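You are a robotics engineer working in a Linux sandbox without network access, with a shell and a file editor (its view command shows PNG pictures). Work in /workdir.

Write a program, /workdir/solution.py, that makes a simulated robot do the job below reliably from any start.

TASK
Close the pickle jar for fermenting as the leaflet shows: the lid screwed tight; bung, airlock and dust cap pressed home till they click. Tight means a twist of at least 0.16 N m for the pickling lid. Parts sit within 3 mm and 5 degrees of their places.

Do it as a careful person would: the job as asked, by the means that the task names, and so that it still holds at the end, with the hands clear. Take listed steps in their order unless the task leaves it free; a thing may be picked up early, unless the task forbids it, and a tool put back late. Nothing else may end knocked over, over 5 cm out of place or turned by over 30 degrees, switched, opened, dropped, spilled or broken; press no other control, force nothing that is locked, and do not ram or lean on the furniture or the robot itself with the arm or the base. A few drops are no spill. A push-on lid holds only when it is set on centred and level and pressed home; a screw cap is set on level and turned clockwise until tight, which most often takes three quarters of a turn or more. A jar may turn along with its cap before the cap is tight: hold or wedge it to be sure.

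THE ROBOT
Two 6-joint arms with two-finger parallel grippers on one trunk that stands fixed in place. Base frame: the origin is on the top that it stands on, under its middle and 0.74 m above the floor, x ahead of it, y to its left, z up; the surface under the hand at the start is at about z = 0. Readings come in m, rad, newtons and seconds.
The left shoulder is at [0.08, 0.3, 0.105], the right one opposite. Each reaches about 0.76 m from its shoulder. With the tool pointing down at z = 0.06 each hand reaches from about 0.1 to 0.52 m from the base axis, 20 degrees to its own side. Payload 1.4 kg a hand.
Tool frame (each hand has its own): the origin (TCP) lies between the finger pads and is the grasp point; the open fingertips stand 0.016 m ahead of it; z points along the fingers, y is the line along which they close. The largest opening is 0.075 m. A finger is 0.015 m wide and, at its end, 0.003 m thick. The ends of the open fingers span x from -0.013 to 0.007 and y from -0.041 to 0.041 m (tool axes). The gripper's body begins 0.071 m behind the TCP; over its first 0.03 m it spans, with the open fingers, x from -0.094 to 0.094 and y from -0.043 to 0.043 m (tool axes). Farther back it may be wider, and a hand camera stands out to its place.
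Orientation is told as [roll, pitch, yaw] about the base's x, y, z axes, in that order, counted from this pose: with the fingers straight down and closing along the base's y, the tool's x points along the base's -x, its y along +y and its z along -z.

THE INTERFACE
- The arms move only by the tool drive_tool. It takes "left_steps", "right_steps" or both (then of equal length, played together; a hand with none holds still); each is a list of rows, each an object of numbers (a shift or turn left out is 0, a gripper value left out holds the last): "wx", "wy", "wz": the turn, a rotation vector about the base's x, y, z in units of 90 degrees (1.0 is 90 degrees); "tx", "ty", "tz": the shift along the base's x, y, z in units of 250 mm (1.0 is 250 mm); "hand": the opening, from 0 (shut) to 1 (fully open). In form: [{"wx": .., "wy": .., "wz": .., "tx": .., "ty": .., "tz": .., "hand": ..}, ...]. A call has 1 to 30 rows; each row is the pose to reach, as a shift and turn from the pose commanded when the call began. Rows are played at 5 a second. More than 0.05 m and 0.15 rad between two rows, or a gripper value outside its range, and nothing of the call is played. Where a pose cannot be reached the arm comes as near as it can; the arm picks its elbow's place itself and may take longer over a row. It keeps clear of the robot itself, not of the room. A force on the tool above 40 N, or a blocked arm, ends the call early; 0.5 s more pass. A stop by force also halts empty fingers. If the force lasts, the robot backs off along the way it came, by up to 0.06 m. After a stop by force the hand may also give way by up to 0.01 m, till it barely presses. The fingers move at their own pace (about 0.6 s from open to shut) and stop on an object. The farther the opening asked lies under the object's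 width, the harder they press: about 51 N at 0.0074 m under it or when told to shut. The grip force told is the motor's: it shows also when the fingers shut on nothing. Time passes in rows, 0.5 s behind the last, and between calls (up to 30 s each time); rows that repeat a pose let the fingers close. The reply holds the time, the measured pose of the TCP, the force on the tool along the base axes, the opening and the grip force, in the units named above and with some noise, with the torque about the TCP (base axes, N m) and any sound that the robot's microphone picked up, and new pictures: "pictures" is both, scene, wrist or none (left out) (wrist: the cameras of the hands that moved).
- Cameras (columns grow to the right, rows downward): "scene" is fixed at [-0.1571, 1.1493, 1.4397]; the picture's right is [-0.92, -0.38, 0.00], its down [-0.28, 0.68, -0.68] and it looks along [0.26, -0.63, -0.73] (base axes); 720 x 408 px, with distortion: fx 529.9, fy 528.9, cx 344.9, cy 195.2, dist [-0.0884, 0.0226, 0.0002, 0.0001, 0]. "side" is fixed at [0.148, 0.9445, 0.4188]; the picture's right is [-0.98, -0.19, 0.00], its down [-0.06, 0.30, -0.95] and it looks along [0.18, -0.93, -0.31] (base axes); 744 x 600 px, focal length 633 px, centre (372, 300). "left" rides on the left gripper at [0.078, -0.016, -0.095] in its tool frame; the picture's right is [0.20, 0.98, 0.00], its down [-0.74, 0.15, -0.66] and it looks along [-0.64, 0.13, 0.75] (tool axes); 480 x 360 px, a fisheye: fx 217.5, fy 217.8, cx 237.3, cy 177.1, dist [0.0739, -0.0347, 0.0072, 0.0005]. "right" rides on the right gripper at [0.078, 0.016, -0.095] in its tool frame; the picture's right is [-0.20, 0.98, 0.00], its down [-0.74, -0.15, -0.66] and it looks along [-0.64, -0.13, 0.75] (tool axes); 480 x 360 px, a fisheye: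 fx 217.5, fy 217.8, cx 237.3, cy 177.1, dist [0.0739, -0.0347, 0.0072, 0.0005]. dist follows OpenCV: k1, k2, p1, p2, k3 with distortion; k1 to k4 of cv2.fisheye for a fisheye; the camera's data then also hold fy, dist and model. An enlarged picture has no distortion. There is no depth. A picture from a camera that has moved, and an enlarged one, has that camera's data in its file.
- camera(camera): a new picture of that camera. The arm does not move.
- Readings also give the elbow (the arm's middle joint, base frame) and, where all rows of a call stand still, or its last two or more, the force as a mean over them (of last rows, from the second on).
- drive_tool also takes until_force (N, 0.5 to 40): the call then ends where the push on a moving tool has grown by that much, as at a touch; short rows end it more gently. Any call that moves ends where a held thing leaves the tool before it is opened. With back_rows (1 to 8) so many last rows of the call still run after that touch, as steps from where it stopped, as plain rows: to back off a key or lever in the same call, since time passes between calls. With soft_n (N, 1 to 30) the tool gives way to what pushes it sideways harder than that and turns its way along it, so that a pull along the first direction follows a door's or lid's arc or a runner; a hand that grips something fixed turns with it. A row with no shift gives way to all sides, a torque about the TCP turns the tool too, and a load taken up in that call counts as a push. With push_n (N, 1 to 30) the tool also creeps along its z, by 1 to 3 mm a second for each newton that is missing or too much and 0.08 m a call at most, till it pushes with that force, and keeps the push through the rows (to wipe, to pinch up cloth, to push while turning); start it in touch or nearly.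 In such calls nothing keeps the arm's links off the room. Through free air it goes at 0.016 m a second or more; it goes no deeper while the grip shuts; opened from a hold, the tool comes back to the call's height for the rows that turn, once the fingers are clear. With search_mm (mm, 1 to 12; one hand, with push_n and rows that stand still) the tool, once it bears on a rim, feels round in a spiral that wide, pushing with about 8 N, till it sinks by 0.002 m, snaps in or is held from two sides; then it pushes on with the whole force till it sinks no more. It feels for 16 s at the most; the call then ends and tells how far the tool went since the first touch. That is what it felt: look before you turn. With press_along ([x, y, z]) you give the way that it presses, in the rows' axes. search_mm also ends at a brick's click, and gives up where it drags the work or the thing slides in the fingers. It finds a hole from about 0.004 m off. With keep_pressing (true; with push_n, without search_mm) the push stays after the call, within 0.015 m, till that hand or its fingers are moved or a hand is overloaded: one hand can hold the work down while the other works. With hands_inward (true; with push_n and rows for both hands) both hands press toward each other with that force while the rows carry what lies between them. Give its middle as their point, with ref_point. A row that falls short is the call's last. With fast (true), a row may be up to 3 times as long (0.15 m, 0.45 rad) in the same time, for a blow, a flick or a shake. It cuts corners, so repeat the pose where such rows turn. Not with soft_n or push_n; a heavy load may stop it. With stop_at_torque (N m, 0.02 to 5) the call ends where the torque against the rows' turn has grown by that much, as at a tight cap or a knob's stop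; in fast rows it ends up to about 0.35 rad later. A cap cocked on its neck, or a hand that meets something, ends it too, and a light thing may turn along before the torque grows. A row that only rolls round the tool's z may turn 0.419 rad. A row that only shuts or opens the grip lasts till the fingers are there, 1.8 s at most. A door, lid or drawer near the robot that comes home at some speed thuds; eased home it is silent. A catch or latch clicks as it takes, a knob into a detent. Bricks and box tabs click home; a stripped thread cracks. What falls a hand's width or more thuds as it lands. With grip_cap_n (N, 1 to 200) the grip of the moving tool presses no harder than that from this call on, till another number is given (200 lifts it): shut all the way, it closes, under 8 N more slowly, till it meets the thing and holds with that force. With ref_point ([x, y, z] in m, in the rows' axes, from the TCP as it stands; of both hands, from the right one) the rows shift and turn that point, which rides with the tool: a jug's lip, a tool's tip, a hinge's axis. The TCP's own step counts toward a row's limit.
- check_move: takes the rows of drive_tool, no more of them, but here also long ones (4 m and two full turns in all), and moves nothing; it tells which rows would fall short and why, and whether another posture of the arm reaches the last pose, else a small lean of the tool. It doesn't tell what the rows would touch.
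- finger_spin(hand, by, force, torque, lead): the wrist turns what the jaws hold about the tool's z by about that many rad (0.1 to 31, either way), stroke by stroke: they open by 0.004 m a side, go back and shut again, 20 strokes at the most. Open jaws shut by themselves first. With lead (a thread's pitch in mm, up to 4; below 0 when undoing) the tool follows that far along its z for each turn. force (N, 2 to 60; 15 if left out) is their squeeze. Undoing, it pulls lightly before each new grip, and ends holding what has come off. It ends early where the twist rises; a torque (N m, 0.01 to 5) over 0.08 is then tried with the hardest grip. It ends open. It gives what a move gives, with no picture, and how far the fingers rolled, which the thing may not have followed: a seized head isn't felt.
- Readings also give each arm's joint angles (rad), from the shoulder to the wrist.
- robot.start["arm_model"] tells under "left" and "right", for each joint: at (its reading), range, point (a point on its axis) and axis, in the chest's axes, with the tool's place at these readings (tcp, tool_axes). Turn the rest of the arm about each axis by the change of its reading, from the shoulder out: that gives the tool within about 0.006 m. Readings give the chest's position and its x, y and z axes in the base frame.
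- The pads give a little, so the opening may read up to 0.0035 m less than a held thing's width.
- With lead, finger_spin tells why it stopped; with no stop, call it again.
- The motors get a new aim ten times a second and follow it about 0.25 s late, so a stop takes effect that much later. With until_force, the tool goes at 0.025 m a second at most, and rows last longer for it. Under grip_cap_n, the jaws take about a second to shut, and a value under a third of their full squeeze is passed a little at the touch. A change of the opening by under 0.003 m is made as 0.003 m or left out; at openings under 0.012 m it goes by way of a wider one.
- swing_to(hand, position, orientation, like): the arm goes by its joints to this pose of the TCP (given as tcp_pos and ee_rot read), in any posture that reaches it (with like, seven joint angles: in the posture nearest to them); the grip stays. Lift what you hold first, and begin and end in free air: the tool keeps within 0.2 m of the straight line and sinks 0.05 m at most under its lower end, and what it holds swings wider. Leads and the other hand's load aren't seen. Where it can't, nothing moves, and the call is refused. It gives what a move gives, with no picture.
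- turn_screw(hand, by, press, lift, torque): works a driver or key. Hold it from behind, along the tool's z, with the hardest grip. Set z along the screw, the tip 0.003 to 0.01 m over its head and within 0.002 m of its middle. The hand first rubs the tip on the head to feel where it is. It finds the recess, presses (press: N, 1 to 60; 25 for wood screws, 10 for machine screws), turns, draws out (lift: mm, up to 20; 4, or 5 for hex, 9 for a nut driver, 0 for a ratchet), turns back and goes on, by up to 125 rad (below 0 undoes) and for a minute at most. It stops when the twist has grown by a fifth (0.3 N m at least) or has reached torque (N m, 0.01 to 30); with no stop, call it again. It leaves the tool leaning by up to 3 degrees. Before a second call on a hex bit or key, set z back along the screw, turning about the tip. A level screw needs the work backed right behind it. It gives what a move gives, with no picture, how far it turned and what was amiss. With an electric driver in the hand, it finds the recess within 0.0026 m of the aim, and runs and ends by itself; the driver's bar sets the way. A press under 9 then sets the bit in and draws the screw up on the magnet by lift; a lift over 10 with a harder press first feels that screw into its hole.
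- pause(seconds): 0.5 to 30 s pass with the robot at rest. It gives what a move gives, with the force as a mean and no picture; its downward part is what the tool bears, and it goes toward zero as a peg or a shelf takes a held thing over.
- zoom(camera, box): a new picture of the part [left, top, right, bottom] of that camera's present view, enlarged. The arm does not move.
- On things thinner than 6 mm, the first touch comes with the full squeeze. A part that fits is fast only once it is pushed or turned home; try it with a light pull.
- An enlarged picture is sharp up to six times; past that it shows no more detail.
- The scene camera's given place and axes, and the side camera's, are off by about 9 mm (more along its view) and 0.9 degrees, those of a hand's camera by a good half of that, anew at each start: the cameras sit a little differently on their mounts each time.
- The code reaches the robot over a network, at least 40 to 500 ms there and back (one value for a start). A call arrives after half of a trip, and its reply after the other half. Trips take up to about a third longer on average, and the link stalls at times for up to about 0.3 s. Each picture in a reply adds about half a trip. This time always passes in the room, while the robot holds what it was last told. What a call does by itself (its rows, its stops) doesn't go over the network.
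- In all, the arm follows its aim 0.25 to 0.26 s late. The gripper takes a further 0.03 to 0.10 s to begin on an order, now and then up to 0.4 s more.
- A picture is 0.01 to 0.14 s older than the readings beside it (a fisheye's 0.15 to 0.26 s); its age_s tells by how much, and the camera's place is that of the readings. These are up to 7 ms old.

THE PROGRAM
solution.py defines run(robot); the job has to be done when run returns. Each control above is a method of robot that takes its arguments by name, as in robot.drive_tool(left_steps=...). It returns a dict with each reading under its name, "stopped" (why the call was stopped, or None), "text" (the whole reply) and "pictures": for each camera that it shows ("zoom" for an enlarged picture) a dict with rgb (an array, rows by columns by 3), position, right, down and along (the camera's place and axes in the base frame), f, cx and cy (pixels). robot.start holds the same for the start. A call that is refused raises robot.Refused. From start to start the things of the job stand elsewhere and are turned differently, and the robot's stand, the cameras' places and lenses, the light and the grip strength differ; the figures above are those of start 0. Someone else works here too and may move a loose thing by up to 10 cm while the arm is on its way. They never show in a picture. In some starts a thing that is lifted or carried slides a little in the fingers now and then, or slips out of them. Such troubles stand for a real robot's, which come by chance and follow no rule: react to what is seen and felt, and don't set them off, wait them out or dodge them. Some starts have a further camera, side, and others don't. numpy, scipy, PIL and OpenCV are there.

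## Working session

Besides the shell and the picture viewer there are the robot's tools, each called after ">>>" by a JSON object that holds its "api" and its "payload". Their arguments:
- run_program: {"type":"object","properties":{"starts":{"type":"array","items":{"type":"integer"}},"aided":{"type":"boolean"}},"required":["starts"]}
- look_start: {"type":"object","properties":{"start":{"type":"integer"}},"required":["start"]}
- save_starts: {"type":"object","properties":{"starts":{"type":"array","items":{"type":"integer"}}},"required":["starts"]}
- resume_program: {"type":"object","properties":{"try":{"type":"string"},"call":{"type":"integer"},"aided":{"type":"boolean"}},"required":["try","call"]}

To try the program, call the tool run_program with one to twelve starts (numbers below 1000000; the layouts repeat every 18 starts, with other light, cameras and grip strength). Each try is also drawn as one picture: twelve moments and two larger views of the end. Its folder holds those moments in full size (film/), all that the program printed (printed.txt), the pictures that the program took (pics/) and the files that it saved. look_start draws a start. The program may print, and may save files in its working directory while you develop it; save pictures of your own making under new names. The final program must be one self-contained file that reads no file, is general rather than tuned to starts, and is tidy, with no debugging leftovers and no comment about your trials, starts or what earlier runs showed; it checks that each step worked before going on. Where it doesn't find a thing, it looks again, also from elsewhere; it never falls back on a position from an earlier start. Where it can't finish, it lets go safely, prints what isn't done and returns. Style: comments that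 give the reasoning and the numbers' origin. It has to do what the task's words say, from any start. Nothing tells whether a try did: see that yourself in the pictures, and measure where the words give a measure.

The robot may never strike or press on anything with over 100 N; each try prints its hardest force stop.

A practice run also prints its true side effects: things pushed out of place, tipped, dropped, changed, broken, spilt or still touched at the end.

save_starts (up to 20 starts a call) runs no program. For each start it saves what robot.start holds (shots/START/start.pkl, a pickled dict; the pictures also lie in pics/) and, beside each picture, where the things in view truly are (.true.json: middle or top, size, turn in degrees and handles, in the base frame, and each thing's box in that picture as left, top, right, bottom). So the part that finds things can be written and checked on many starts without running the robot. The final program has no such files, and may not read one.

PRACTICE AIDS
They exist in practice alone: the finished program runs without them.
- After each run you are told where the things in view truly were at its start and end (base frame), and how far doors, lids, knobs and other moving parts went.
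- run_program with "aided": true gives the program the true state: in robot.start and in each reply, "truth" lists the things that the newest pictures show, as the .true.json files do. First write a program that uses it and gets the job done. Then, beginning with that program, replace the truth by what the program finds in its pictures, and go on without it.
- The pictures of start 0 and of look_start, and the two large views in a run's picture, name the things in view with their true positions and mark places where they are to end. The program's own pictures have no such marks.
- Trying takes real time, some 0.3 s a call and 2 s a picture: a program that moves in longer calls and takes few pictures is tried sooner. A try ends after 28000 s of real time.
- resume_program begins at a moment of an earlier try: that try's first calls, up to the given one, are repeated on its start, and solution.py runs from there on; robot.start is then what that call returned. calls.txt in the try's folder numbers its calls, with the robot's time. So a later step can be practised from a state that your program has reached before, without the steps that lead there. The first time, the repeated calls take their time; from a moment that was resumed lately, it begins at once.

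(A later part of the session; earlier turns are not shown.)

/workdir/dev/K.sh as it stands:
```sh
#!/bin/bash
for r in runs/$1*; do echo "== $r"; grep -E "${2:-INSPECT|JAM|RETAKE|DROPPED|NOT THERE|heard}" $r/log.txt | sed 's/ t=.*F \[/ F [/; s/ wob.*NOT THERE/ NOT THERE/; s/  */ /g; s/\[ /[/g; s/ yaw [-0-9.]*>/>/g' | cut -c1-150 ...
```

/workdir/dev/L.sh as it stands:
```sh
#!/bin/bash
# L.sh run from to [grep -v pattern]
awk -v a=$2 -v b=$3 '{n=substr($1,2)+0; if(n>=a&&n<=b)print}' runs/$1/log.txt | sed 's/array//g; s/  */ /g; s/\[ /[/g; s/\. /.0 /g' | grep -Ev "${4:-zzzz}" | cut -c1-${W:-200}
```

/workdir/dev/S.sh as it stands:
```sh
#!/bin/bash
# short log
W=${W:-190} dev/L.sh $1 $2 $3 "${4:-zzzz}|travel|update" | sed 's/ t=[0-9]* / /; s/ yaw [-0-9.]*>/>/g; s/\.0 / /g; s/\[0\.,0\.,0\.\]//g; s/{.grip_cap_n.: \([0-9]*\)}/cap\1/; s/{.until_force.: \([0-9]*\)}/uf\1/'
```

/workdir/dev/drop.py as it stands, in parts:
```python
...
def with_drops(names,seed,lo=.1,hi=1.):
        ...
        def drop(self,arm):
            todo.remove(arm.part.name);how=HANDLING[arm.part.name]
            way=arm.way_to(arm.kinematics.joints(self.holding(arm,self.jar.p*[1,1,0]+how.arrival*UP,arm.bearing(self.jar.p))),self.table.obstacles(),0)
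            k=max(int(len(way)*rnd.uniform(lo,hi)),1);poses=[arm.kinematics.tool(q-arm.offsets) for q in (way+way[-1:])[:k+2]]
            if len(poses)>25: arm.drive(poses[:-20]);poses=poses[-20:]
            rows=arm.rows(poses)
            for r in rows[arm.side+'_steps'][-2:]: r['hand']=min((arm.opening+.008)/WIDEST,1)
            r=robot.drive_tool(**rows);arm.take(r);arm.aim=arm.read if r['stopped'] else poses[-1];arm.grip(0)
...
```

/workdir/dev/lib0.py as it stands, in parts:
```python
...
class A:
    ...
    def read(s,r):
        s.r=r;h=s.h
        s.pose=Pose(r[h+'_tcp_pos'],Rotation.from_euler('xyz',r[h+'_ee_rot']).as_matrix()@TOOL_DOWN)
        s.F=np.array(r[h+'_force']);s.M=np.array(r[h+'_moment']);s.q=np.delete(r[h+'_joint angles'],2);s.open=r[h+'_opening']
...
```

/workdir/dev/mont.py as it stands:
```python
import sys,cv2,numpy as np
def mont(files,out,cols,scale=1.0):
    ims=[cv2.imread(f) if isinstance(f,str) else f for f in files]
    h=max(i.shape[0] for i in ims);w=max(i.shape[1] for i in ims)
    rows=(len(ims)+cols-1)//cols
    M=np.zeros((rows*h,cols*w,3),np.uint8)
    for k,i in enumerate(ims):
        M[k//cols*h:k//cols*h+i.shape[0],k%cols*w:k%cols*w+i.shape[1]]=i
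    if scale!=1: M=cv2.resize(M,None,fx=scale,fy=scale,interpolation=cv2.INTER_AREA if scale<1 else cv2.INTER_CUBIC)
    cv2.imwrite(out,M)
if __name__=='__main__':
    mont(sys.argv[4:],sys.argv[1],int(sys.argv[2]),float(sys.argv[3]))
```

```bash
cd /workdir && cat > solution.py <<'EOF'
exec(open('/workdir/dev/h.py').read());exec(open('/workdir/dev/drop.py').read())
run=with_drops(['disc','weight','lid','ring'],7)
EOF
```

```text
(no output)
```

>>> {"api": "run_program", "payload": {"starts": [102,104,105,106,107,108,110,114], "aided": true}}

```text
start 102: the program ran to its end; ended at 1037 s after 492 calls; force stops 0; side effects: none; picture: runs/041_start102/film.png
truly, at the start (base frame, m): pressing disc middle [0.193, 0.093, 0.02], turned 70.0 degrees; stoneware weight middle [0.347, -0.081, 0.014], turned 40.0 degrees; day ring middle [0.448, 0.218, 0.006], turned -155.0 degrees; airlock bell middle [0.289, -0.575, 0.017], turned -106.0 degrees; pickling lid middle [0.38, 0.055, 0.021], turned 134.0 degrees; rubber bung middle [0.199, -0.118, 0.013], turned -23.0 degrees; airlock middle [0.251, -0.227, 0.038], turned 175.0 degrees; dust cap middle [0.202, -0.355, 0.007], turned 32.0 degrees; pickle jar middle [0.4, -0.22, 0.086], turned -90.0 degrees; airlock block middle [0.44, -0.44, 0.014], turned -90.0 degrees; pickling leaflet middle [0.704, 0.029, 0.133], turned -86.0 degrees
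truly, at the end (base frame, m): pressing disc middle [0.399, -0.222, 0.14], turned 9.0 degrees; stoneware weight middle [0.399, -0.221, 0.139], turned 29.0 degrees; day ring middle [0.399, -0.221, 0.173], turned -13.0 degrees; airlock bell middle [0.401, -0.219, 0.23], turned -31.0 degrees; pickling lid middle [0.4, -0.22, 0.17], turned 7.0 degrees; rubber bung middle [0.4, -0.22, 0.19], turned -5.0 degrees; airlock middle [0.4, -0.22, 0.221], turned 101.0 degrees; dust cap middle [0.4, -0.22, 0.256], turned 154.0 degrees; airlock block middle [0.44, -0.44, 0.014], turned -90.0 degrees; pickle jar middle [0.4, -0.22, 0.086], turned -92.0 degrees; pressing plunger middle [0.4, 0.79, 0.05], turned -90.0 degrees

start 104: the program ran to its end; ended at 1171 s after 489 calls; force stops 1, the hardest at 60 N; side effects: none; picture: runs/041_start104/film.png
truly, at the start (base frame, m): pressing disc middle [0.082, 0.082, 0.02], turned -173.0 degrees; stoneware weight middle [0.303, -0.256, 0.014], turned -28.0 degrees; day ring middle [0.368, 0.105, 0.006], turned 139.0 degrees; airlock bell middle [0.293, -0.172, 0.017], turned -159.0 degrees; pickling lid middle [0.502, 0.154, 0.021], turned 179.0 degrees; rubber bung middle [0.286, -0.013, 0.013], turned 88.0 degrees; airlock middle [0.248, -0.083, 0.038], turned 57.0 degrees; dust cap middle [0.431, -0.49, 0.007], turned -75.0 degrees; airlock block middle [0.44, -0.34, 0.014], turned -90.0 degrees; pickle jar middle [0.4, -0.12, 0.086], turned -90.0 degrees; pickling leaflet middle [0.692, 0.18, 0.133], turned -89.0 degrees; canning jar middle [0.75, -0.54, 0.059], turned -76.0 degrees
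truly, at the end (base frame, m): pressing disc middle [0.401, -0.12, 0.14], turned 143.0 degrees; stoneware weight middle [0.401, -0.119, 0.139], turned 53.0 degrees; day ring middle [0.401, -0.12, 0.173], turned 170.0 degrees; airlock bell middle [0.401, -0.122, 0.23], turned -150.0 degrees; pickling lid middle [0.4, -0.12, 0.17], turned -33.0 degrees; rubber bung middle [0.4, -0.12, 0.19], turned 64.0 degrees; airlock middle [0.4, -0.12, 0.221], turned 38.0 degrees; dust cap middle [0.4, -0.12, 0.256], turned -20.0 degrees; airlock block middle [0.44, -0.34, 0.014], turned -90.0 degrees; pickle jar middle [0.4, -0.12, 0.086], turned -92.0 degrees

start 105: the program ran to its end; ended at 748 s after 297 calls; force stops 0; side effects: none; picture: runs/041_start105/film.png
truly, at the start (base frame, m): pressing disc middle [0.4, 0.159, 0.02], turned -66.0 degrees; stoneware weight middle [0.114, 0.173, 0.014], turned -120.0 degrees; day ring middle [0.228, -0.043, 0.006], turned 137.0 degrees; airlock bell middle [0.298, -0.233, 0.017], turned -7.0 degrees; pickling lid middle [0.573, -0.128, 0.021], turned -143.0 degrees; rubber bung middle [0.359, -0.437, 0.013], turned 30.0 degrees; airlock middle [0.203, -0.191, 0.038], turned -121.0 degrees; dust cap middle [0.535, -0.401, 0.007], turned -8.0 degrees; airlock block middle [0.44, -0.34, 0.014], turned -90.0 degrees; pickle jar middle [0.4, -0.12, 0.086], turned -90.0 degrees; pickling leaflet middle [0.604, 0.269, 0.133], turned -83.0 degrees; canning jar middle [0.75, -0.54, 0.059], turned -76.0 degrees
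truly, at the end (base frame, m): pressing disc middle [0.4, -0.121, 0.14], turned -122.0 degrees; stoneware weight middle [0.4, -0.121, 0.139], turned 18.0 degrees; day ring middle [0.456, 0.042, 0.006], turned -77.0 degrees; airlock bell middle [0.293, -0.219, 0.017], turned -7.0 degrees; pickling lid middle [0.762, -0.202, 0.021], turned 4.0 degrees; rubber bung middle [0.355, -0.436, 0.013], turned 30.0 degrees; airlock middle [0.199, -0.192, 0.038], turned -122.0 degrees; dust cap middle [0.527, -0.396, 0.007], turned -7.0 degrees; airlock block middle [0.44, -0.34, 0.014], turned -90.0 degrees; pickle jar middle [0.4, -0.12, 0.086], turned -90.0 degrees; pickling leaflet middle [0.604, 0.269, 0.133], turned -83.0 degrees
lid FAILED no hand can get at the lid

start 106: the program ran to its end; ended at 937 s after 455 calls; force stops 0; side effects: none; picture: runs/041_start106/film.png
truly, at the start (base frame, m): pressing disc middle [0.148, 0.087, 0.02], turned 180.0 degrees; stoneware weight middle [0.229, -0.002, 0.014], turned -8.0 degrees; day ring middle [0.241, 0.286, 0.006], turned 72.0 degrees; airlock bell middle [0.429, -0.416, 0.017], turned 92.0 degrees; pickling lid middle [0.388, 0.317, 0.021], turned -90.0 degrees; rubber bung middle [0.255, -0.134, 0.013], turned 62.0 degrees; airlock middle [0.348, -0.292, 0.038], turned -151.0 degrees; dust cap middle [0.539, -0.487, 0.007], turned 0.0 degrees; airlock block middle [0.44, -0.34, 0.014], turned -90.0 degrees; pickle jar middle [0.4, -0.12, 0.086], turned -90.0 degrees; pickling leaflet middle [0.679, 0.113, 0.133], turned -88.0 degrees; canning jar middle [0.75, -0.54, 0.059], turned -76.0 degrees
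truly, at the end (base frame, m): pressing disc middle [0.4, -0.122, 0.14], turned 130.0 degrees; stoneware weight middle [0.4, -0.122, 0.139], turned 15.0 degrees; day ring middle [0.4, -0.12, 0.173], turned 28.0 degrees; airlock bell middle [0.4, -0.12, 0.23], turned 61.0 degrees; pickling lid middle [0.4, -0.12, 0.17], turned 167.0 degrees; rubber bung middle [0.4, -0.12, 0.19], turned 29.0 degrees; airlock middle [0.4, -0.12, 0.221], turned -124.0 degrees; dust cap middle [0.4, -0.12, 0.256], turned 42.0 degrees; airlock block middle [0.44, -0.34, 0.014], turned -90.0 degrees; pickle jar middle [0.4, -0.12, 0.086], turned -92.0 degrees

start 107: the program ran to its end; ended at 950 s after 455 calls; force stops 0; side effects: none; picture: runs/041_start107/film.png
truly, at the start (base frame, m): pressing disc middle [0.422, 0.214, 0.02], turned -81.0 degrees; stoneware weight middle [0.291, -0.158, 0.014], turned -77.0 degrees; day ring middle [0.278, 0.111, 0.006], turned 155.0 degrees; airlock bell middle [0.24, -0.427, 0.017], turned -163.0 degrees; pickling lid middle [0.396, 0.075, 0.021], turned -172.0 degrees; rubber bung middle [0.27, -0.327, 0.013], turned 134.0 degrees; airlock middle [0.243, -0.225, 0.038], turned 9.0 degrees; dust cap middle [0.182, -0.327, 0.007], turned 54.0 degrees; airlock block middle [0.44, -0.34, 0.014], turned -90.0 degrees; pickle jar middle [0.4, -0.12, 0.086], turned -90.0 degrees; pickling leaflet middle [0.672, 0.078, 0.133], turned -101.0 degrees; canning jar middle [0.75, -0.54, 0.059], turned -76.0 degrees
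truly, at the end (base frame, m): pressing disc middle [0.399, -0.12, 0.14], turned -131.0 degrees; stoneware weight middle [0.399, -0.121, 0.139], turned 173.0 degrees; day ring middle [0.399, -0.121, 0.173], turned 116.0 degrees; airlock bell middle [0.401, -0.121, 0.23], turned -19.0 degrees; pickling lid middle [0.4, -0.12, 0.17], turned 73.0 degrees; rubber bung middle [0.4, -0.12, 0.19], turned 80.0 degrees; airlock middle [0.4, -0.12, 0.221], turned 28.0 degrees; dust cap middle [0.4, -0.12, 0.256], turned -165.0 degrees; airlock block middle [0.44, -0.34, 0.014], turned -90.0 degrees; pickle jar middle [0.4, -0.12, 0.086], turned -92.0 degrees

start 108: the program ran to its end; ended at 1578 s after 466 calls; force stops 0; side effects: pj disc on the floor; picture: runs/041_start108/film.png
truly, at the start (base frame, m): pressing disc middle [0.39, 0.095, 0.02], turned -143.0 degrees; stoneware weight middle [0.457, 0.36, 0.014], turned -89.0 degrees; day ring middle [0.261, 0.198, 0.006], turned 167.0 degrees; airlock bell middle [0.259, -0.182, 0.017], turned -38.0 degrees; pickling lid middle [0.168, 0.085, 0.021], turned -165.0 degrees; rubber bung middle [0.533, -0.233, 0.013], turned -75.0 degrees; airlock middle [0.225, -0.331, 0.038], turned 50.0 degrees; dust cap middle [0.323, -0.414, 0.007], turned 67.0 degrees; airlock block middle [0.39, -0.29, 0.014], turned -90.0 degrees; pickle jar middle [0.35, -0.07, 0.086], turned -90.0 degrees; pickling leaflet middle [0.66, 0.245, 0.133], turned -92.0 degrees; canning jar middle [0.7, -0.49, 0.059], turned -76.0 degrees; canning jar middle [0.67, -0.6, 0.059], turned -101.0 degrees
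truly, at the end (base frame, m): 
disc FAILED the disc can't be found
weight FAILED the weight couldn't be brought to the jar

start 110: the program ran to its end; ended at 695 s after 291 calls; force stops 0; side effects: pj days on the floor; picture: runs/041_start110/film.png
truly, at the start (base frame, m): pressing disc middle [0.347, 0.067, 0.02], turned 88.0 degrees; stoneware weight middle [0.318, -0.039, 0.014], turned -166.0 degrees; day ring middle [0.265, 0.163, 0.006], turned -137.0 degrees; airlock bell middle [0.35, -0.663, 0.017], turned 143.0 degrees; pickling lid middle [0.114, -0.096, 0.021], turned 72.0 degrees; rubber bung middle [0.341, -0.272, 0.013], turned -94.0 degrees; airlock middle [0.225, -0.449, 0.038], turned 27.0 degrees; dust cap middle [0.204, -0.235, 0.007], turned 125.0 degrees; airlock block middle [0.39, -0.39, 0.014], turned -90.0 degrees; pickle jar middle [0.35, -0.17, 0.086], turned -90.0 degrees; pickling leaflet middle [0.585, 0.053, 0.133], turned -92.0 degrees; canning jar middle [0.7, -0.59, 0.059], turned -76.0 degrees
truly, at the end (base frame, m): pressing disc middle [0.348, -0.17, 0.14], turned 71.0 degrees; stoneware weight middle [0.349, -0.17, 0.139], turned 149.0 degrees; day ring middle [-0.988, 0.853, -0.711], turned 178.0 degrees; airlock bell middle [0.357, -0.685, 0.017], turned 143.0 degrees; pickling lid middle [0.21, -0.006, 0.021], turned 89.0 degrees; rubber bung middle [0.332, -0.28, 0.013], turned -94.0 degrees; airlock middle [0.216, -0.46, 0.038], turned 26.0 degrees; dust cap middle [0.193, -0.229, 0.007], turned 125.0 degrees; airlock block middle [0.39, -0.39, 0.014], turned -90.0 degrees; pickle jar middle [0.35, -0.17, 0.086], turned -90.0 degrees; pressing plunger middle [0.35, 0.84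, 0.05], turned -90.0 degrees
lid FAILED no hand can get at the lid
ring FAILED the ring can't be found

start 114: the program ran to its end; ended at 924 s after 458 calls; force stops 0; side effects: none; picture: runs/041_start114/film.png
truly, at the start (base frame, m): pressing disc middle [0.592, -0.085, 0.02], turned -69.0 degrees; stoneware weight middle [0.47, 0.273, 0.014], turned 162.0 degrees; day ring middle [0.37, 0.033, 0.006], turned 164.0 degrees; airlock bell middle [0.243, -0.392, 0.017], turned 141.0 degrees; pickling lid middle [0.429, 0.152, 0.021], turned -64.0 degrees; rubber bung middle [0.475, -0.263, 0.013], turned -121.0 degrees; airlock middle [0.266, -0.142, 0.038], turned -7.0 degrees; dust cap middle [0.445, -0.45, 0.007], turned 136.0 degrees; airlock block middle [0.44, -0.34, 0.014], turned -90.0 degrees; pickle jar middle [0.4, -0.12, 0.086], turned -90.0 degrees; pickling leaflet middle [0.692, 0.213, 0.133], turned -91.0 degrees; canning jar middle [0.75, -0.54, 0.059], turned -76.0 degrees
truly, at the end (base frame, m): pressing disc middle [0.401, -0.12, 0.14], turned -103.0 degrees; stoneware weight middle [0.4, -0.12, 0.139], turned 20.0 degrees; day ring middle [0.399, -0.119, 0.173], turned 115.0 degrees; airlock bell middle [0.401, -0.119, 0.23], turned 118.0 degrees; pickling lid middle [0.4, -0.12, 0.17], turned 175.0 degrees; rubber bung middle [0.4, -0.12, 0.19], turned -178.0 degrees; airlock middle [0.4, -0.12, 0.221], turned -7.0 degrees; dust cap middle [0.4, -0.12, 0.256], turned 103.0 degrees; airlock block middle [0.44, -0.34, 0.014], turned -90.0 degrees; pickle jar middle [0.4, -0.12, 0.086], turned -92.0 degrees
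```

```bash
cd /workdir && cp dev/built_039.py solution.py; dev/K.sh 041 'JAM|RETAKE|DROPPED|FAILED|pop|REPLAN|WIDE'
```

```text
== runs/041_start102
[31] DROPPED disc [-97.3 264.9 186.2]
[31] DROPPED disc
[73] DROPPED weight [-4.4 -1. 214.3]
[76] WIDE INSPECT
[78] WIDE INSPECT
[80] WIDE INSPECT
[80] DROPPED weight
[146] DROPPED lid [34.1 197.7 225.8]
[146] DROPPED lid
[231] DROPPED ring
[268] DROPPED ring [-23.3 40.6 247.6]
[272] WIDE INSPECT
[274] WIDE INSPECT
[276] WIDE INSPECT
[276] DROPPED ring
[447] DROPPED cap
== runs/041_start104
[37] DROPPED disc [-97.4 90.6 232.1]
[37] DROPPED disc
[81] DROPPED weight [-5.5 -35.3 218.8]
[85] WIDE INSPECT
[87] WIDE INSPECT
[89] WIDE INSPECT
[89] DROPPED weight
[215] DROPPED lid [-79.7 86.8 215.3]
[215] DROPPED lid
[304] DROPPED ring [-21.2 74. 275. ]
[308] WIDE INSPECT
[310] WIDE INSPECT
[312] WIDE INSPECT
[312] DROPPED ring
== runs/041_start105
[32] DROPPED disc [-5.4 -1.9 220.1]
[35] WIDE INSPECT
[37] WIDE INSPECT
[39] WIDE INSPECT
[39] DROPPED disc
[90] DROPPED weight [-5.4 -1.8 213.3]
[93] WIDE INSPECT
[95] WIDE INSPECT
[97] WIDE INSPECT
[97] DROPPED weight
[168] DROPPED lid [-4.5 -2.3 224.2]
[171] WIDE INSPECT
[173] WIDE INSPECT
[175] WIDE INSPECT
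[175] DROPPED lid
[180] REPLAN lid
[184] FAILED lid no hand can get at the lid
[198] DROPPED ring
lid FAILED no hand can get at the lid
== runs/041_start106
[45] DROPPED disc [-124.4 187.4 179.3]
[45] DROPPED disc
[98] DROPPED weight [-54.4 49.9 250.5]
[102] WIDE INSPECT
[104] WIDE INSPECT
[106] WIDE INSPECT
[106] DROPPED weight
[197] DROPPED lid [-109.1 54.1 240.8]
[197] DROPPED lid
[284] DROPPED ring [-67.5 326.2 164. ]
[284] DROPPED ring
== runs/041_start107
[31] DROPPED disc [43.6 256.3 167.8]
[31] DROPPED disc
[84] DROPPED weight [-66. 8.2 251. ]
[88] WIDE INSPECT
[90] WIDE INSPECT
[92] WIDE INSPECT
[92] DROPPED weight
[158] DROPPED lid [-17.6 161.3 203.8]
[158] DROPPED lid
[252] DROPPED ring [-65.1 137.3 276.6]
[252] DROPPED ring
== runs/041_start108
[31] DROPPED disc [-2.6 -3.9 219.4]
[34] WIDE INSPECT
[34] RETAKE disc [-13.3 -6.4 46.6]
[41] WIDE INSPECT
[43] WIDE INSPECT
[45] WIDE INSPECT
[45] RETAKE disc [-18.7 1.1 46.5]
[52] WIDE INSPECT
[54] WIDE INSPECT
[54] RETAKE disc [-11.4 -15.1 46.2]
[61] WIDE INSPECT
[63] WIDE INSPECT
[65] WIDE INSPECT
[65] DROPPED disc
[90] REPLAN disc
[146] FAILED disc the disc can't be found
[162] DROPPED weight
[206] REPLAN weight
[223] REPLAN weight
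[240] FAILED weight the weight couldn't be brought to the jar
[255] DROPPED lid
[298] DROPPED ring
[342] DROPPED ring
disc FAILED the disc can't be found
weight FAILED the weight couldn't be brought to the jar
== runs/041_start110
[33] DROPPED disc [26.8 77.4 262.3]
[33] DROPPED disc
[82] DROPPED weight [-21.3 79.4 223.3]
[82] DROPPED weight
[128] DROPPED lid [-6.7 -3.7 224.9]
[131] WIDE INSPECT
[133] WIDE INSPECT
[135] WIDE INSPECT
[135] DROPPED lid
[143] REPLAN lid
[147] FAILED lid no hand can get at the lid
[162] DROPPED ring
[213] FAILED ring the ring can't be found
lid FAILED no hand can get at the lid
ring FAILED the ring can't be found
== runs/041_start114
[33] DROPPED disc [108.2 -68.2 259.7]
[33] DROPPED disc
[97] DROPPED weight [-2.2 -2.5 213.7]
[100] WIDE INSPECT
[102] WIDE INSPECT
[104] WIDE INSPECT
[104] DROPPED weight
[123] DROPPED weight
[187] DROPPED lid [31.5 140.1 235.1]
[187] DROPPED lid
[274] DROPPED ring [-5.3 33.7 238.6]
[278] WIDE INSPECT
[280] WIDE INSPECT
[282] WIDE INSPECT
[282] DROPPED ring
```

```bash
cd /workdir && grep -n -i -E 'force (on|above)|overload|40 N|blocked' runs/041_start104/log.txt | cut -c1-260 | head; n=$(grep -i -E 'above 40|force on the tool|blocked' runs/041_start104/log.txt | head -1 | sed 's/^\[\([0-9]*\).*/\1/'); echo n=$n; W=210 dev/S.sh 041_start104 $((n-8)) $((n+4)) 'lag'; echo; W=210 dev/S.sh 041_start108 31 62 'lag|jar sup'
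```

```text
227:[116]    t=314 r 14r [-22.8,6.9,-43.6] [0.1,-15.2,0.1] {'until_force': 8} -> [355.,-313.3,50.7] F [-2.6,-1.2,6.8] M [0.2,1.33,0.11] o 65.0 0.0 stopped in row 10 (right hand): the force on the tool passed its limit at 60 N (the readin {'stops so far': '1, t
297:[154]    t=465 r 17r [0.2,0.2,-23.7] [0.,0.1,-0.3] {'until_force': 4} -> [174.5,56.3,34.8] F [0.1,-0.5,0.2] M [0.01,0.05,-0.01] o 40.9 54.4 stopped in row 10 (right hand): the force on the tool changed by as much as was asked; the {'stops so far': '1, the 
384:[197]    t=552 l 18r [0.2,0.6,-24.5] [-0.1,0.,0.1] {'until_force': 4} -> [162.4,27.4,35.7] F [-1.1,0.7,-0.8] M [0.01,0.02,-0.03] o 45.4 53.9 stopped in row 12 (left hand): the force on the tool changed by as much as was asked; the  {'stops so far': '1, the
479:[244]    t=676 r 8r [0.4,0.1,-15.] [0.1,0.,-0.] {'until_force': 5} -> [400.3,-124.8,192.5] F [-0.5,0.1,-1.7] M [-0.05,-0.09,-0.01] o 46.5 54.0 stopped in row 8 (right hand): the force on the tool changed by as much as was asked; the  {'stops so far': '1, t
739:[370]    t=958 r 9r [-0.1,0.7,-18.2] [0.2,-0.3,0.2] {'until_force': 5} -> [402.,-123.6,210.3] F [-0.5,0.5,1.] M [0.01,0.02,-0.03] o 30.8 16.5 stopped in row 9 (right hand): the force on the tool changed by as much as was asked; the  {'stops so far': '1, th
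n=116
[109] measure weight sup 0.62 203 wob 0.2 moved [-26.2 -7.9 45.1] axis [-39.9 -0.3] err [114.3 165.4 45.1] off [-0 0.3 -0.6 0.1 -0.3 -0 ] TUMBLED 136 <weight [-115 -354 20] tilt 90> 
[110] measure weight sup 0.63 203 wob 0.23 moved [19 -5.1 -18.3] axis [-39.9 -0.3] err [133.3 160.3 26.8] off [-0 0.3 -0.6 0.1 -0.3 -0 ] TUMBLED 136 <weight [-115 -354 20] tilt 90> 
[110] PLAN weight 0.03 right lean 52 twist -3 direct -1 via [176.2 38 21 ] tilt 90 lean 6.0
[111] r 12r [194.,-153.,-118.5] [5.9,-30.8,-47.1] -> [392.8,-314.8,103.4] F [0.,0.5,0.4] M [0.,0.01,0.01] o 65 0.1 
[113] measure weight sup 0.65 200 wob 0.07 moved [-25.5 -6 17 ] axis [-36.3 -0.9] err [107.8 154.3 43.8] off [-0 0.3 -0.6 0.1 -0.3 -0 ] TUMBLED 141 <weight [-115 -354 20] tilt 90> 
[114] r 10r [-23.8,-5.2,-26.1] [-0.4,-4.9,0.3] uf8 -> [370.3,-318.1,77.5] F [0.8,-0.5,0.5] M [-0.04,0.,-0.04] o 65 0 
[115] measure weight sup 0.56 199 wob 0.06 moved [-24.9 7.9 1.3] axis [-23.4 -0.8] err [82.8 162.2 45.1] off [-0 0.3 -0.6 0.1 -0.3 -0 ] TUMBLED 156 <weight [-115 -354 20] tilt 90> 
[116] r 14r [-22.8,6.9,-43.6] [0.1,-15.2,0.1] uf8 -> [355.,-313.3,50.7] F [-2.6,-1.2,6.8] M [0.2,1.33,0.11] o 65 0 stopped in row 10 (right hand): the force on the tool passed its limit
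[117] measure weight sup 0.42 217 wob 0.11 moved [2.2 6.1 11.6] axis [-13.8 -1.3] err [85 168.3 56.6] off [-0 0.3 -0.6 0.1 -0.3 -0 ] TUMBLED 166 <weight [-115 -354 20] tilt 90> NOT THERE
[118] r 7r [40.6,0.1,55.1] [0.5,14.6,-0.7] -> [393.6,-312.1,107.3] F [0.2,0.5,-0.3] M [-0.02,0.03,0.01] o 65 0 {'stops so far': '1, the hardest at 60 N'}
[120] measure weight sup 0.68 200 wob 0.05 moved [-7.7 9.7 45.5] axis [-37.1 -0.8] err [107.2 155.2 45.5] off [-0 0.3 -0.6 0.1 -0.3 -0 ] TUMBLED 140 <weight [-115 -354 20] tilt 90> 

[31] r 3r   cap200 -> [353.1,-58.7,225.7] F [0.2,0.6,1.2] M [-0.02,-0.01,0.03] o 0 39.3 {'heard': 'thud, thud'}
[31] DROPPED disc [-2.6 -3.9 219.4]
[31] STATE disc_dropped
[32] r 3r   cap200 -> [353.2,-58.8,225.6] F [-0.6,-0.2,-0.4] M [-0.01,-0.03,0.01] o 20 0 
[33] r 2r [0.6,-1.9,-0.2] [0.2,0.3,-0.1] -> [353.8,-59.5,225.7] F [-0.1,0.6,0.1] M [-0.01,-0.01,-0.02] o 20 0.1 
[34] WIDE INSPECT
[34] INSPECT disc sup 0.61 167 [-13.1 -6.1 166.6] [-0.5 -0.7] due 0 <disc [-904 18 -723] tilt 131>
[34] RETAKE disc [-13.3 -6.4 46.6]
[35] r 3r   cap200 -> [353.8,-59.5,225.6] F [-0.8,-0.4,0.3] M [0.01,-0.03,0.01] o 28.1 0.1 
[36] r 9r [-22.1,-18.2,7.1] [0.5,-0.1,-1.1] uf8 -> [332.1,-76.6,232.6] F [0.2,0.7,0.1] M [0.02,0.,0.01] o 28.1 0.1 
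[37] r 8r [-0.3,-0.4,-24.7] [-0.,-0.3,0.1] uf8 -> [330.6,-77.3,207.7] F [0.8,0.4,1.4] M [0.,0.06,-0.03] o 28.1 0.1 
[38] r 3r   cap200 -> [330.8,-76.9,208.1] F [-0.2,1.5,1.1] M [-0.02,0.,-0.02] o 0 39.1 
[39] r 3r   cap200 -> [331.2,-77.5,207.8] F [0.6,-0.2,0.3] M [-0.02,0.02,0.] o 38.1 0 
[40] r 3r [0.1,-0.3,16.7] [0.1,-0.,-0.1] -> [331.2,-76.8,224.5] F [-1.2,-0.5,-1.6] M [0.05,0.01,-0.03] o 38.1 0 
[41] WIDE INSPECT
[41] INSPECT disc sup 0.5 165 [-16.7 -8.5 166.9] [0.1 -0.6] due 0 <disc [-920 55 -723] tilt 131>
[42] r 7r [7.,-7.1,-0.7] [-1.,-1.2,30.1] -> [338.2,-84.8,223.9] F [-0.4,-0.6,-1.2] M [0.,-0.03,-0.03] o 38.1 0.1 
[43] WIDE INSPECT
[43] INSPECT disc sup 0.56 169 [-10 -15.5 166.6] [-0.2 0.1] due 0 <disc [-920 55 -723] tilt 131>
[44] r 11r [-8.1,18.9,-0.8] [1.6,2.3,-60.2] -> [330.4,-65.4,224.3] F [-0.6,-0.3,-1.1] M [0.01,-0.02,0.02] o 38.1 0.2 
[45] WIDE INSPECT
[45] INSPECT disc sup 0.58 154 [-18.6 1.2 166.5] [-0.5 -0.4] due 0 <disc [-920 55 -723] tilt 131>
[45] RETAKE disc [-18.7 1.1 46.5]
[46] r 3r   cap200 -> [330.7,-66.5,223.1] F [0.7,0.4,0.8] M [0.,-0.02,-0.02] o 28.1 0 
[47] r 8r [-5.9,-3.3,9.3] [-1.2,-2.,29.8] uf8 -> [324.6,-69.5,233.5] F [-0.1,0.3,-2.] M [-0.01,-0.01,-0.02] o 28.1 0.1 
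[48] r 8r [-0.1,0.4,-25.2] [0.1,0.,0.2] uf8 -> [324.6,-69.1,207.1] F [1.5,0.,0.5] M [-0.01,0.05,-0.04] o 28.1 0 
[49] r 3r   cap200 -> [323.9,-69.,207.3] F [-0.2,0.5,0.8] M [0.02,0.03,-0.02] o 0 38.7 
[50] r 3r   cap200 -> [324.6,-68.8,207.4] F [-0.3,0.8,-0.3] M [0.,0.02,-0.01] o 38.1 0.1 
[51] r 3r [0.,0.2,17.2] [0.3,0.2,0.3] -> [324.6,-68.6,224.3] F [-0.1,-0.7,-0.9] M [0.01,-0.04,0.] o 38.1 0.1 
[52] WIDE INSPECT
[52] INSPECT disc sup 0.53 159 [-17.5 -7.4 166.5] [-0 -0.7] due 0 <disc [-920 55 -723] tilt 131>
[53] r 7r [4.7,-12.4,-0.5] [-1.3,-1.2,29.8] -> [329.1,-81.2,224.2] F [-1.8,-0.5,-0.2] M [-0.03,-0.02,-0.01] o 38.1 0 
[54] WIDE INSPECT
[54] INSPECT disc sup 0.57 168 [-11.1 -14.5 166.2] [-0.8 -1.6] due 0 <disc [-920 55 -723] tilt 131>
[54] RETAKE disc [-11.4 -15.1 46.2]
[55] r 3r   cap200 -> [329.1,-81.1,224.3] F [0.5,-1.4,-0.2] M [0.01,-0.02,0.01] o 28.1 0 
[56] r 8r [4.2,-3.7,8.4] [2.8,1.6,-30.2] uf8 -> [332.9,-84.3,232.2] F [1.6,0.4,0.5] M [0.05,0.03,0.02] o 28.1 0 
[57] r 8r [0.2,-0.3,-24.8] [-0.,-0.1,-0.2] uf8 -> [333.6,-84.6,207.6] F [0.,0.,0.4] M [0.01,0.,-0.04] o 28.1 0 
[58] r 3r   cap200 -> [333.6,-84.6,207.6] F [0.7,0.2,0.] M [0.01,0.,0.02] o 0 39.6 
[59] r 3r   cap200 -> [333.6,-84.5,207.6] F [0.5,-0.6,-0.3] M [-0.01,0.02,0.03] o 38.1 0.1 
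[60] r 3r [0.1,0.2,16.8] [0.,0.1,0.1] -> [334.1,-84.,225.7] F [-1.,-0.8,-0.5] M [0.03,-0.01,0.04] o 38.1 0.1 
[61] WIDE INSPECT
[61] INSPECT disc sup 0.51 167 [-15.3 -8.5 162.6] [2.9 1 ] due 0 <disc [-920 55 -723] tilt 131>
[62] r 7r [10.8,-4.7,0.5] [-1.1,-1.1,30.2] -> [344.3,-89.5,225.7] F [-1.6,-0.3,-0.7] M [-0.03,-0.02,-0.03] o 38.1 0.1 
```

```bash
cd /workdir && python dev/mont.py pics/m.jpg 5 0.6 $(ls runs/041_start108/o/0[3-6]*disc_done.jpg)
```

```text
(no output)
```

View /workdir/pics/m.jpg

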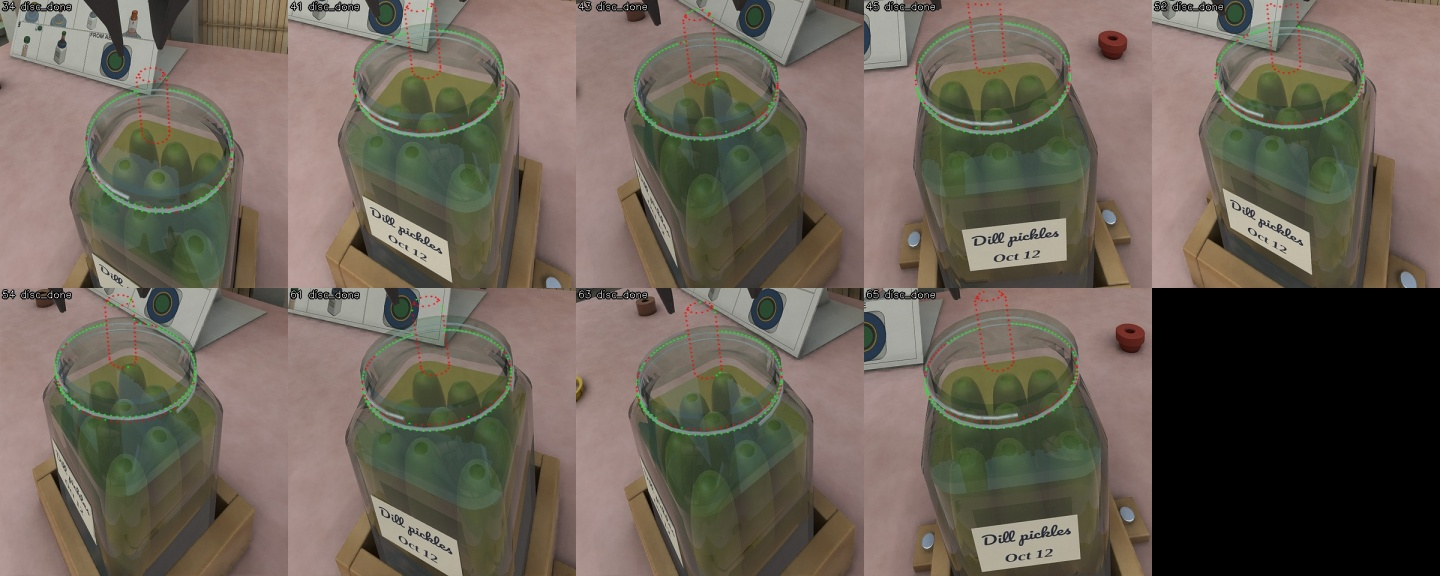

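```bash
cd /workdir && python dev/mont.py pics/m.jpg 6 0.5 $(ls runs/041_start104/o/*_weight.jpg | awk -F/ '{n=$4+0; if(n>=90&&n<=150)print}'); grep -E 'measure weight|PLAN weight' runs/041_start104/log.txt | awk -F'[][]' '$2>=90' | sed 's/ wob.* err / err /; s/off \[[^]]*\]//; s/  */ /g' | cut -c1-150; echo; grep -h -A1 'WIDE INSPECT' runs/0[34]*/log.txt | grep 'INSPECT [a-z]* sup' | awk '$5>=0.55' | sed 's/  */ /g' | cut -c1-150
```

```text
[93] measure weight sup 0.66 203 err [158.9 209.6 27.1] TUMBLED 49 <weight [-115 -354 20] tilt 90 yaw 79.0> 
[94] measure weight sup 0.65 203 err [159. 212.9 30.9] TUMBLED 49 <weight [-115 -354 20] tilt 90 yaw 79.0> 
[94] PLAN weight 0.34 right lean 17 twist 89 direct -1 via [ 330. -260.1 0.2] tilt 0.45 lean -31.55
[97] measure weight sup 0.31 116 err [161.8 207.6 63.1] TUMBLED 88 <weight [-115 -354 20] tilt 90 yaw 79.0> NOT THERE
[100] measure weight sup 0.67 173 err [ 80.1 306.1 32.7] TUMBLED 142 <weight [-115 -354 20] tilt 90 yaw 79.0> 
[101] measure weight sup 0.68 189 err [ 81.1 307.1 29.2] TUMBLED 136 <weight [-115 -354 20] tilt 90 yaw 79.0> 
[101] PLAN weight 0.01 right lean -37 twist -119 direct -1 via [153.1 68.6 21. ] tilt 90.0 lean 10.0
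[104] measure weight sup 0.66 202 err [ 85.8 319.1 -11.7] TUMBLED 90 <weight [-115 -354 20] tilt 90 yaw 79.0> NOT THERE
[109] measure weight sup 0.62 203 err [114.3 165.4 45.1] TUMBLED 136 <weight [-115 -354 20] tilt 90 yaw 79.0> 
[110] measure weight sup 0.63 203 err [133.3 160.3 26.8] TUMBLED 136 <weight [-115 -354 20] tilt 90 yaw 79.0> 
[110] PLAN weight 0.03 right lean 52 twist -3 direct -1 via [176.2 38. 21. ] tilt 90.0 lean 6.0
[113] measure weight sup 0.65 200 err [107.8 154.3 43.8] TUMBLED 141 <weight [-115 -354 20] tilt 90 yaw 79.0> 
[115] measure weight sup 0.56 199 err [ 82.8 162.2 45.1] TUMBLED 156 <weight [-115 -354 20] tilt 90 yaw 79.0> 
[117] measure weight sup 0.42 217 err [ 85. 168.3 56.6] TUMBLED 166 <weight [-115 -354 20] tilt 90 yaw 79.0> NOT THERE
[120] measure weight sup 0.68 200 err [107.2 155.2 45.5] TUMBLED 140 <weight [-115 -354 20] tilt 90 yaw 79.0> 
[121] measure weight sup 0.66 199 err [ 92.2 157. 58.3] TUMBLED 139 <weight [-115 -354 20] tilt 90 yaw 79.0> 
[121] PLAN weight 0.12 right lean 52 twist 0 direct -1 via [176.2 38. 21. ] tilt 90.0 lean 2.0
[124] measure weight sup 0.72 200 err [ 68.2 154.7 76.3] TUMBLED 141 <weight [-115 -354 20] tilt 90 yaw 79.0> 
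[126] measure weight sup 0.62 200 err [ 57.7 160.1 82.8] TUMBLED 157 <weight [-115 -354 20] tilt 90 yaw 79.0> NOT THERE
[131] measure weight sup 0.74 198 err [ 4.9 -66. -40.7] TUMBLED 90 <weight [-115 -354 20] tilt 90 yaw 79.0> NOT THERE
[134] measure weight sup 0.56 197 err [ 23.8 -12.7 16.5] TUMBLED 100 <weight [-115 -354 20] tilt 90 yaw 79.0> 
[135] measure weight sup 0.88 197 err [-8.9 -2. 20.2] TUMBLED 90 <weight [-115 -354 20] tilt 90 yaw 79.0> 
[135] PLAN weight 0.13 right lean -10 twist 27 direct -1 via [166.8 10.7 10.9] tilt 31.16 lean 48.84
[138] measure weight sup 0.86 210 err [13.4 -1.3 22.1] TUMBLED 89 <weight [-115 -354 20] tilt 90 yaw 79.0> 
[138] PLAN weight 0.29 right lean 45 twist 30 direct -1 via [173.7 58.1 4.5] tilt 12.45 lean -31.55
[141] measure weight sup 0.75 231 err [16.6 -2.4 18.6] TUMBLED 89 <weight [-115 -354 20] tilt 90 yaw 79.0> 
[143] measure weight sup 0.85 234 err [17.6 -2. 18.4] TUMBLED 89 <weight [-115 -354 20] tilt 90 yaw 79.0> 
[145] measure weight sup 0.92 214 err [17.6 -3.5 17.8] TUMBLED 89 <weight [-115 -354 20] tilt 90 yaw 79.0> 
[157] measure weight sup 0.93 175 err [1.2 0.3 3.1] TUMBLED 0 <weight [-230 182 14] tilt 180 yaw 100.0> 
[157] PLAN weight 1.4 right lean 24 twist 0 direct 1.4
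[160] measure weight sup 0.93 231 err [ 6.9 -0.9 1.4] TUMBLED 1 <weight [-230 182 14] tilt 180 yaw 100.0> 
[162] measure weight sup 0.89 223 err [ 8.2 -1. 0.6] TUMBLED 0 <weight [-230 182 14] tilt 180 yaw 100.0> 
[164] measure weight sup 0.93 221 err [ 7.7 -1.3 0.6] TUMBLED 0 <weight [-230 182 14] tilt 180 yaw 100.0> 

[190] INSPECT bung sup 0.67 247 [ 20.2 1.6 211.5] [0.5 0.1] due 1 <bung [264 -5 14] tilt 70 yaw -1.0>
[192] INSPECT bung sup 0.72 265 [ -0.7 1.3 215.7] [-0.6 0. ] due 1 <bung [264 -5 14] tilt 70 yaw -1.0>
[358] INSPECT bell sup 0.83 148 [-39.3 -14.6 254. ] [-0.1 0. ] due 0 <bell [ 99 -143 12] tilt 90 yaw -125.0>
[360] INSPECT bell sup 0.65 148 [-22.9 -26.9 250.4] [ 2.3 -3.8] due 0 <bell [ 99 -143 12] tilt 90 yaw -125.0>
[362] INSPECT bell sup 0.77 148 [-42.4 7.6 254. ] [ 2.7 -0.5] due 0 <bell [ 99 -143 12] tilt 90 yaw -125.0>
[272] INSPECT ring sup 0.57 134 [ 70.4 48.2 140.5] [-14.7 17. ] due 0 <ring [207 483 6] tilt 180 yaw 58.0>
[274] INSPECT ring sup 0.64 90 [ 29. 20.8 168.5] [15.8 15.2] due 0 <ring [207 483 6] tilt 180 yaw 58.0>
[276] INSPECT ring sup 0.91 196 [ 50. -16.6 176.4] [19.7 -0.1] due 0 <ring [207 483 6] tilt 180 yaw 58.0>
[308] INSPECT ring sup 0.63 75 [ 31.5 36.2 151.2] [-10.1 -22.5] due 0 <ring [-68 88 6] tilt 180 yaw -171.0>
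[310] INSPECT ring sup 0.95 21 [ 18.9 20.3 164.5] [-2.4 4.5] due 0 <ring [-68 88 6] tilt 180 yaw -171.0>
[102] INSPECT weight sup 0.73 201 [ -2.7 2.2 164.7] [24. -0.8] due 0 <weight [ -6 149 20] tilt 90 yaw -57.0>
[106] INSPECT weight sup 0.75 199 [-15.6 -5.4 168. ] [22.8 0.1] due 0 <weight [ -6 149 20] tilt 90 yaw -57.0>
[34] INSPECT disc sup 0.61 167 [-13.1 -6.1 166.6] [-0.5 -0.7] due 0 <disc [-904 18 -723] tilt 131 yaw 20.0>
[43] INSPECT disc sup 0.56 169 [-10. -15.5 166.6] [-0.2 0.1] due 0 <disc [-920 55 -723] tilt 131 yaw -81.0>
[45] INSPECT disc sup 0.58 154 [-18.6 1.2 166.5] [-0.5 -0.4] due 0 <disc [-920 55 -723] tilt 131 yaw -81.0>
[54] INSPECT disc sup 0.57 168 [-11.1 -14.5 166.2] [-0.8 -1.6] due 0 <disc [-920 55 -723] tilt 131 yaw -81.0>
[278] INSPECT ring sup 0.97 14 [ 24.9 9.3 159.8] [-11.7 -4.2] due 0 <ring [ 38 102 6] tilt 0 yaw 65.0>
[280] INSPECT ring sup 0.97 27 [ 16.9 19. 159.3] [-10.8 -5.6] due 0 <ring [ 38 102 6] tilt 0 yaw 65.0>
[282] INSPECT ring sup 0.94 17 [ 26. -4.1 159.4] [-8.4 1.2] due 0 <ring [ 38 102 6] tilt 0 yaw 65.0>
```

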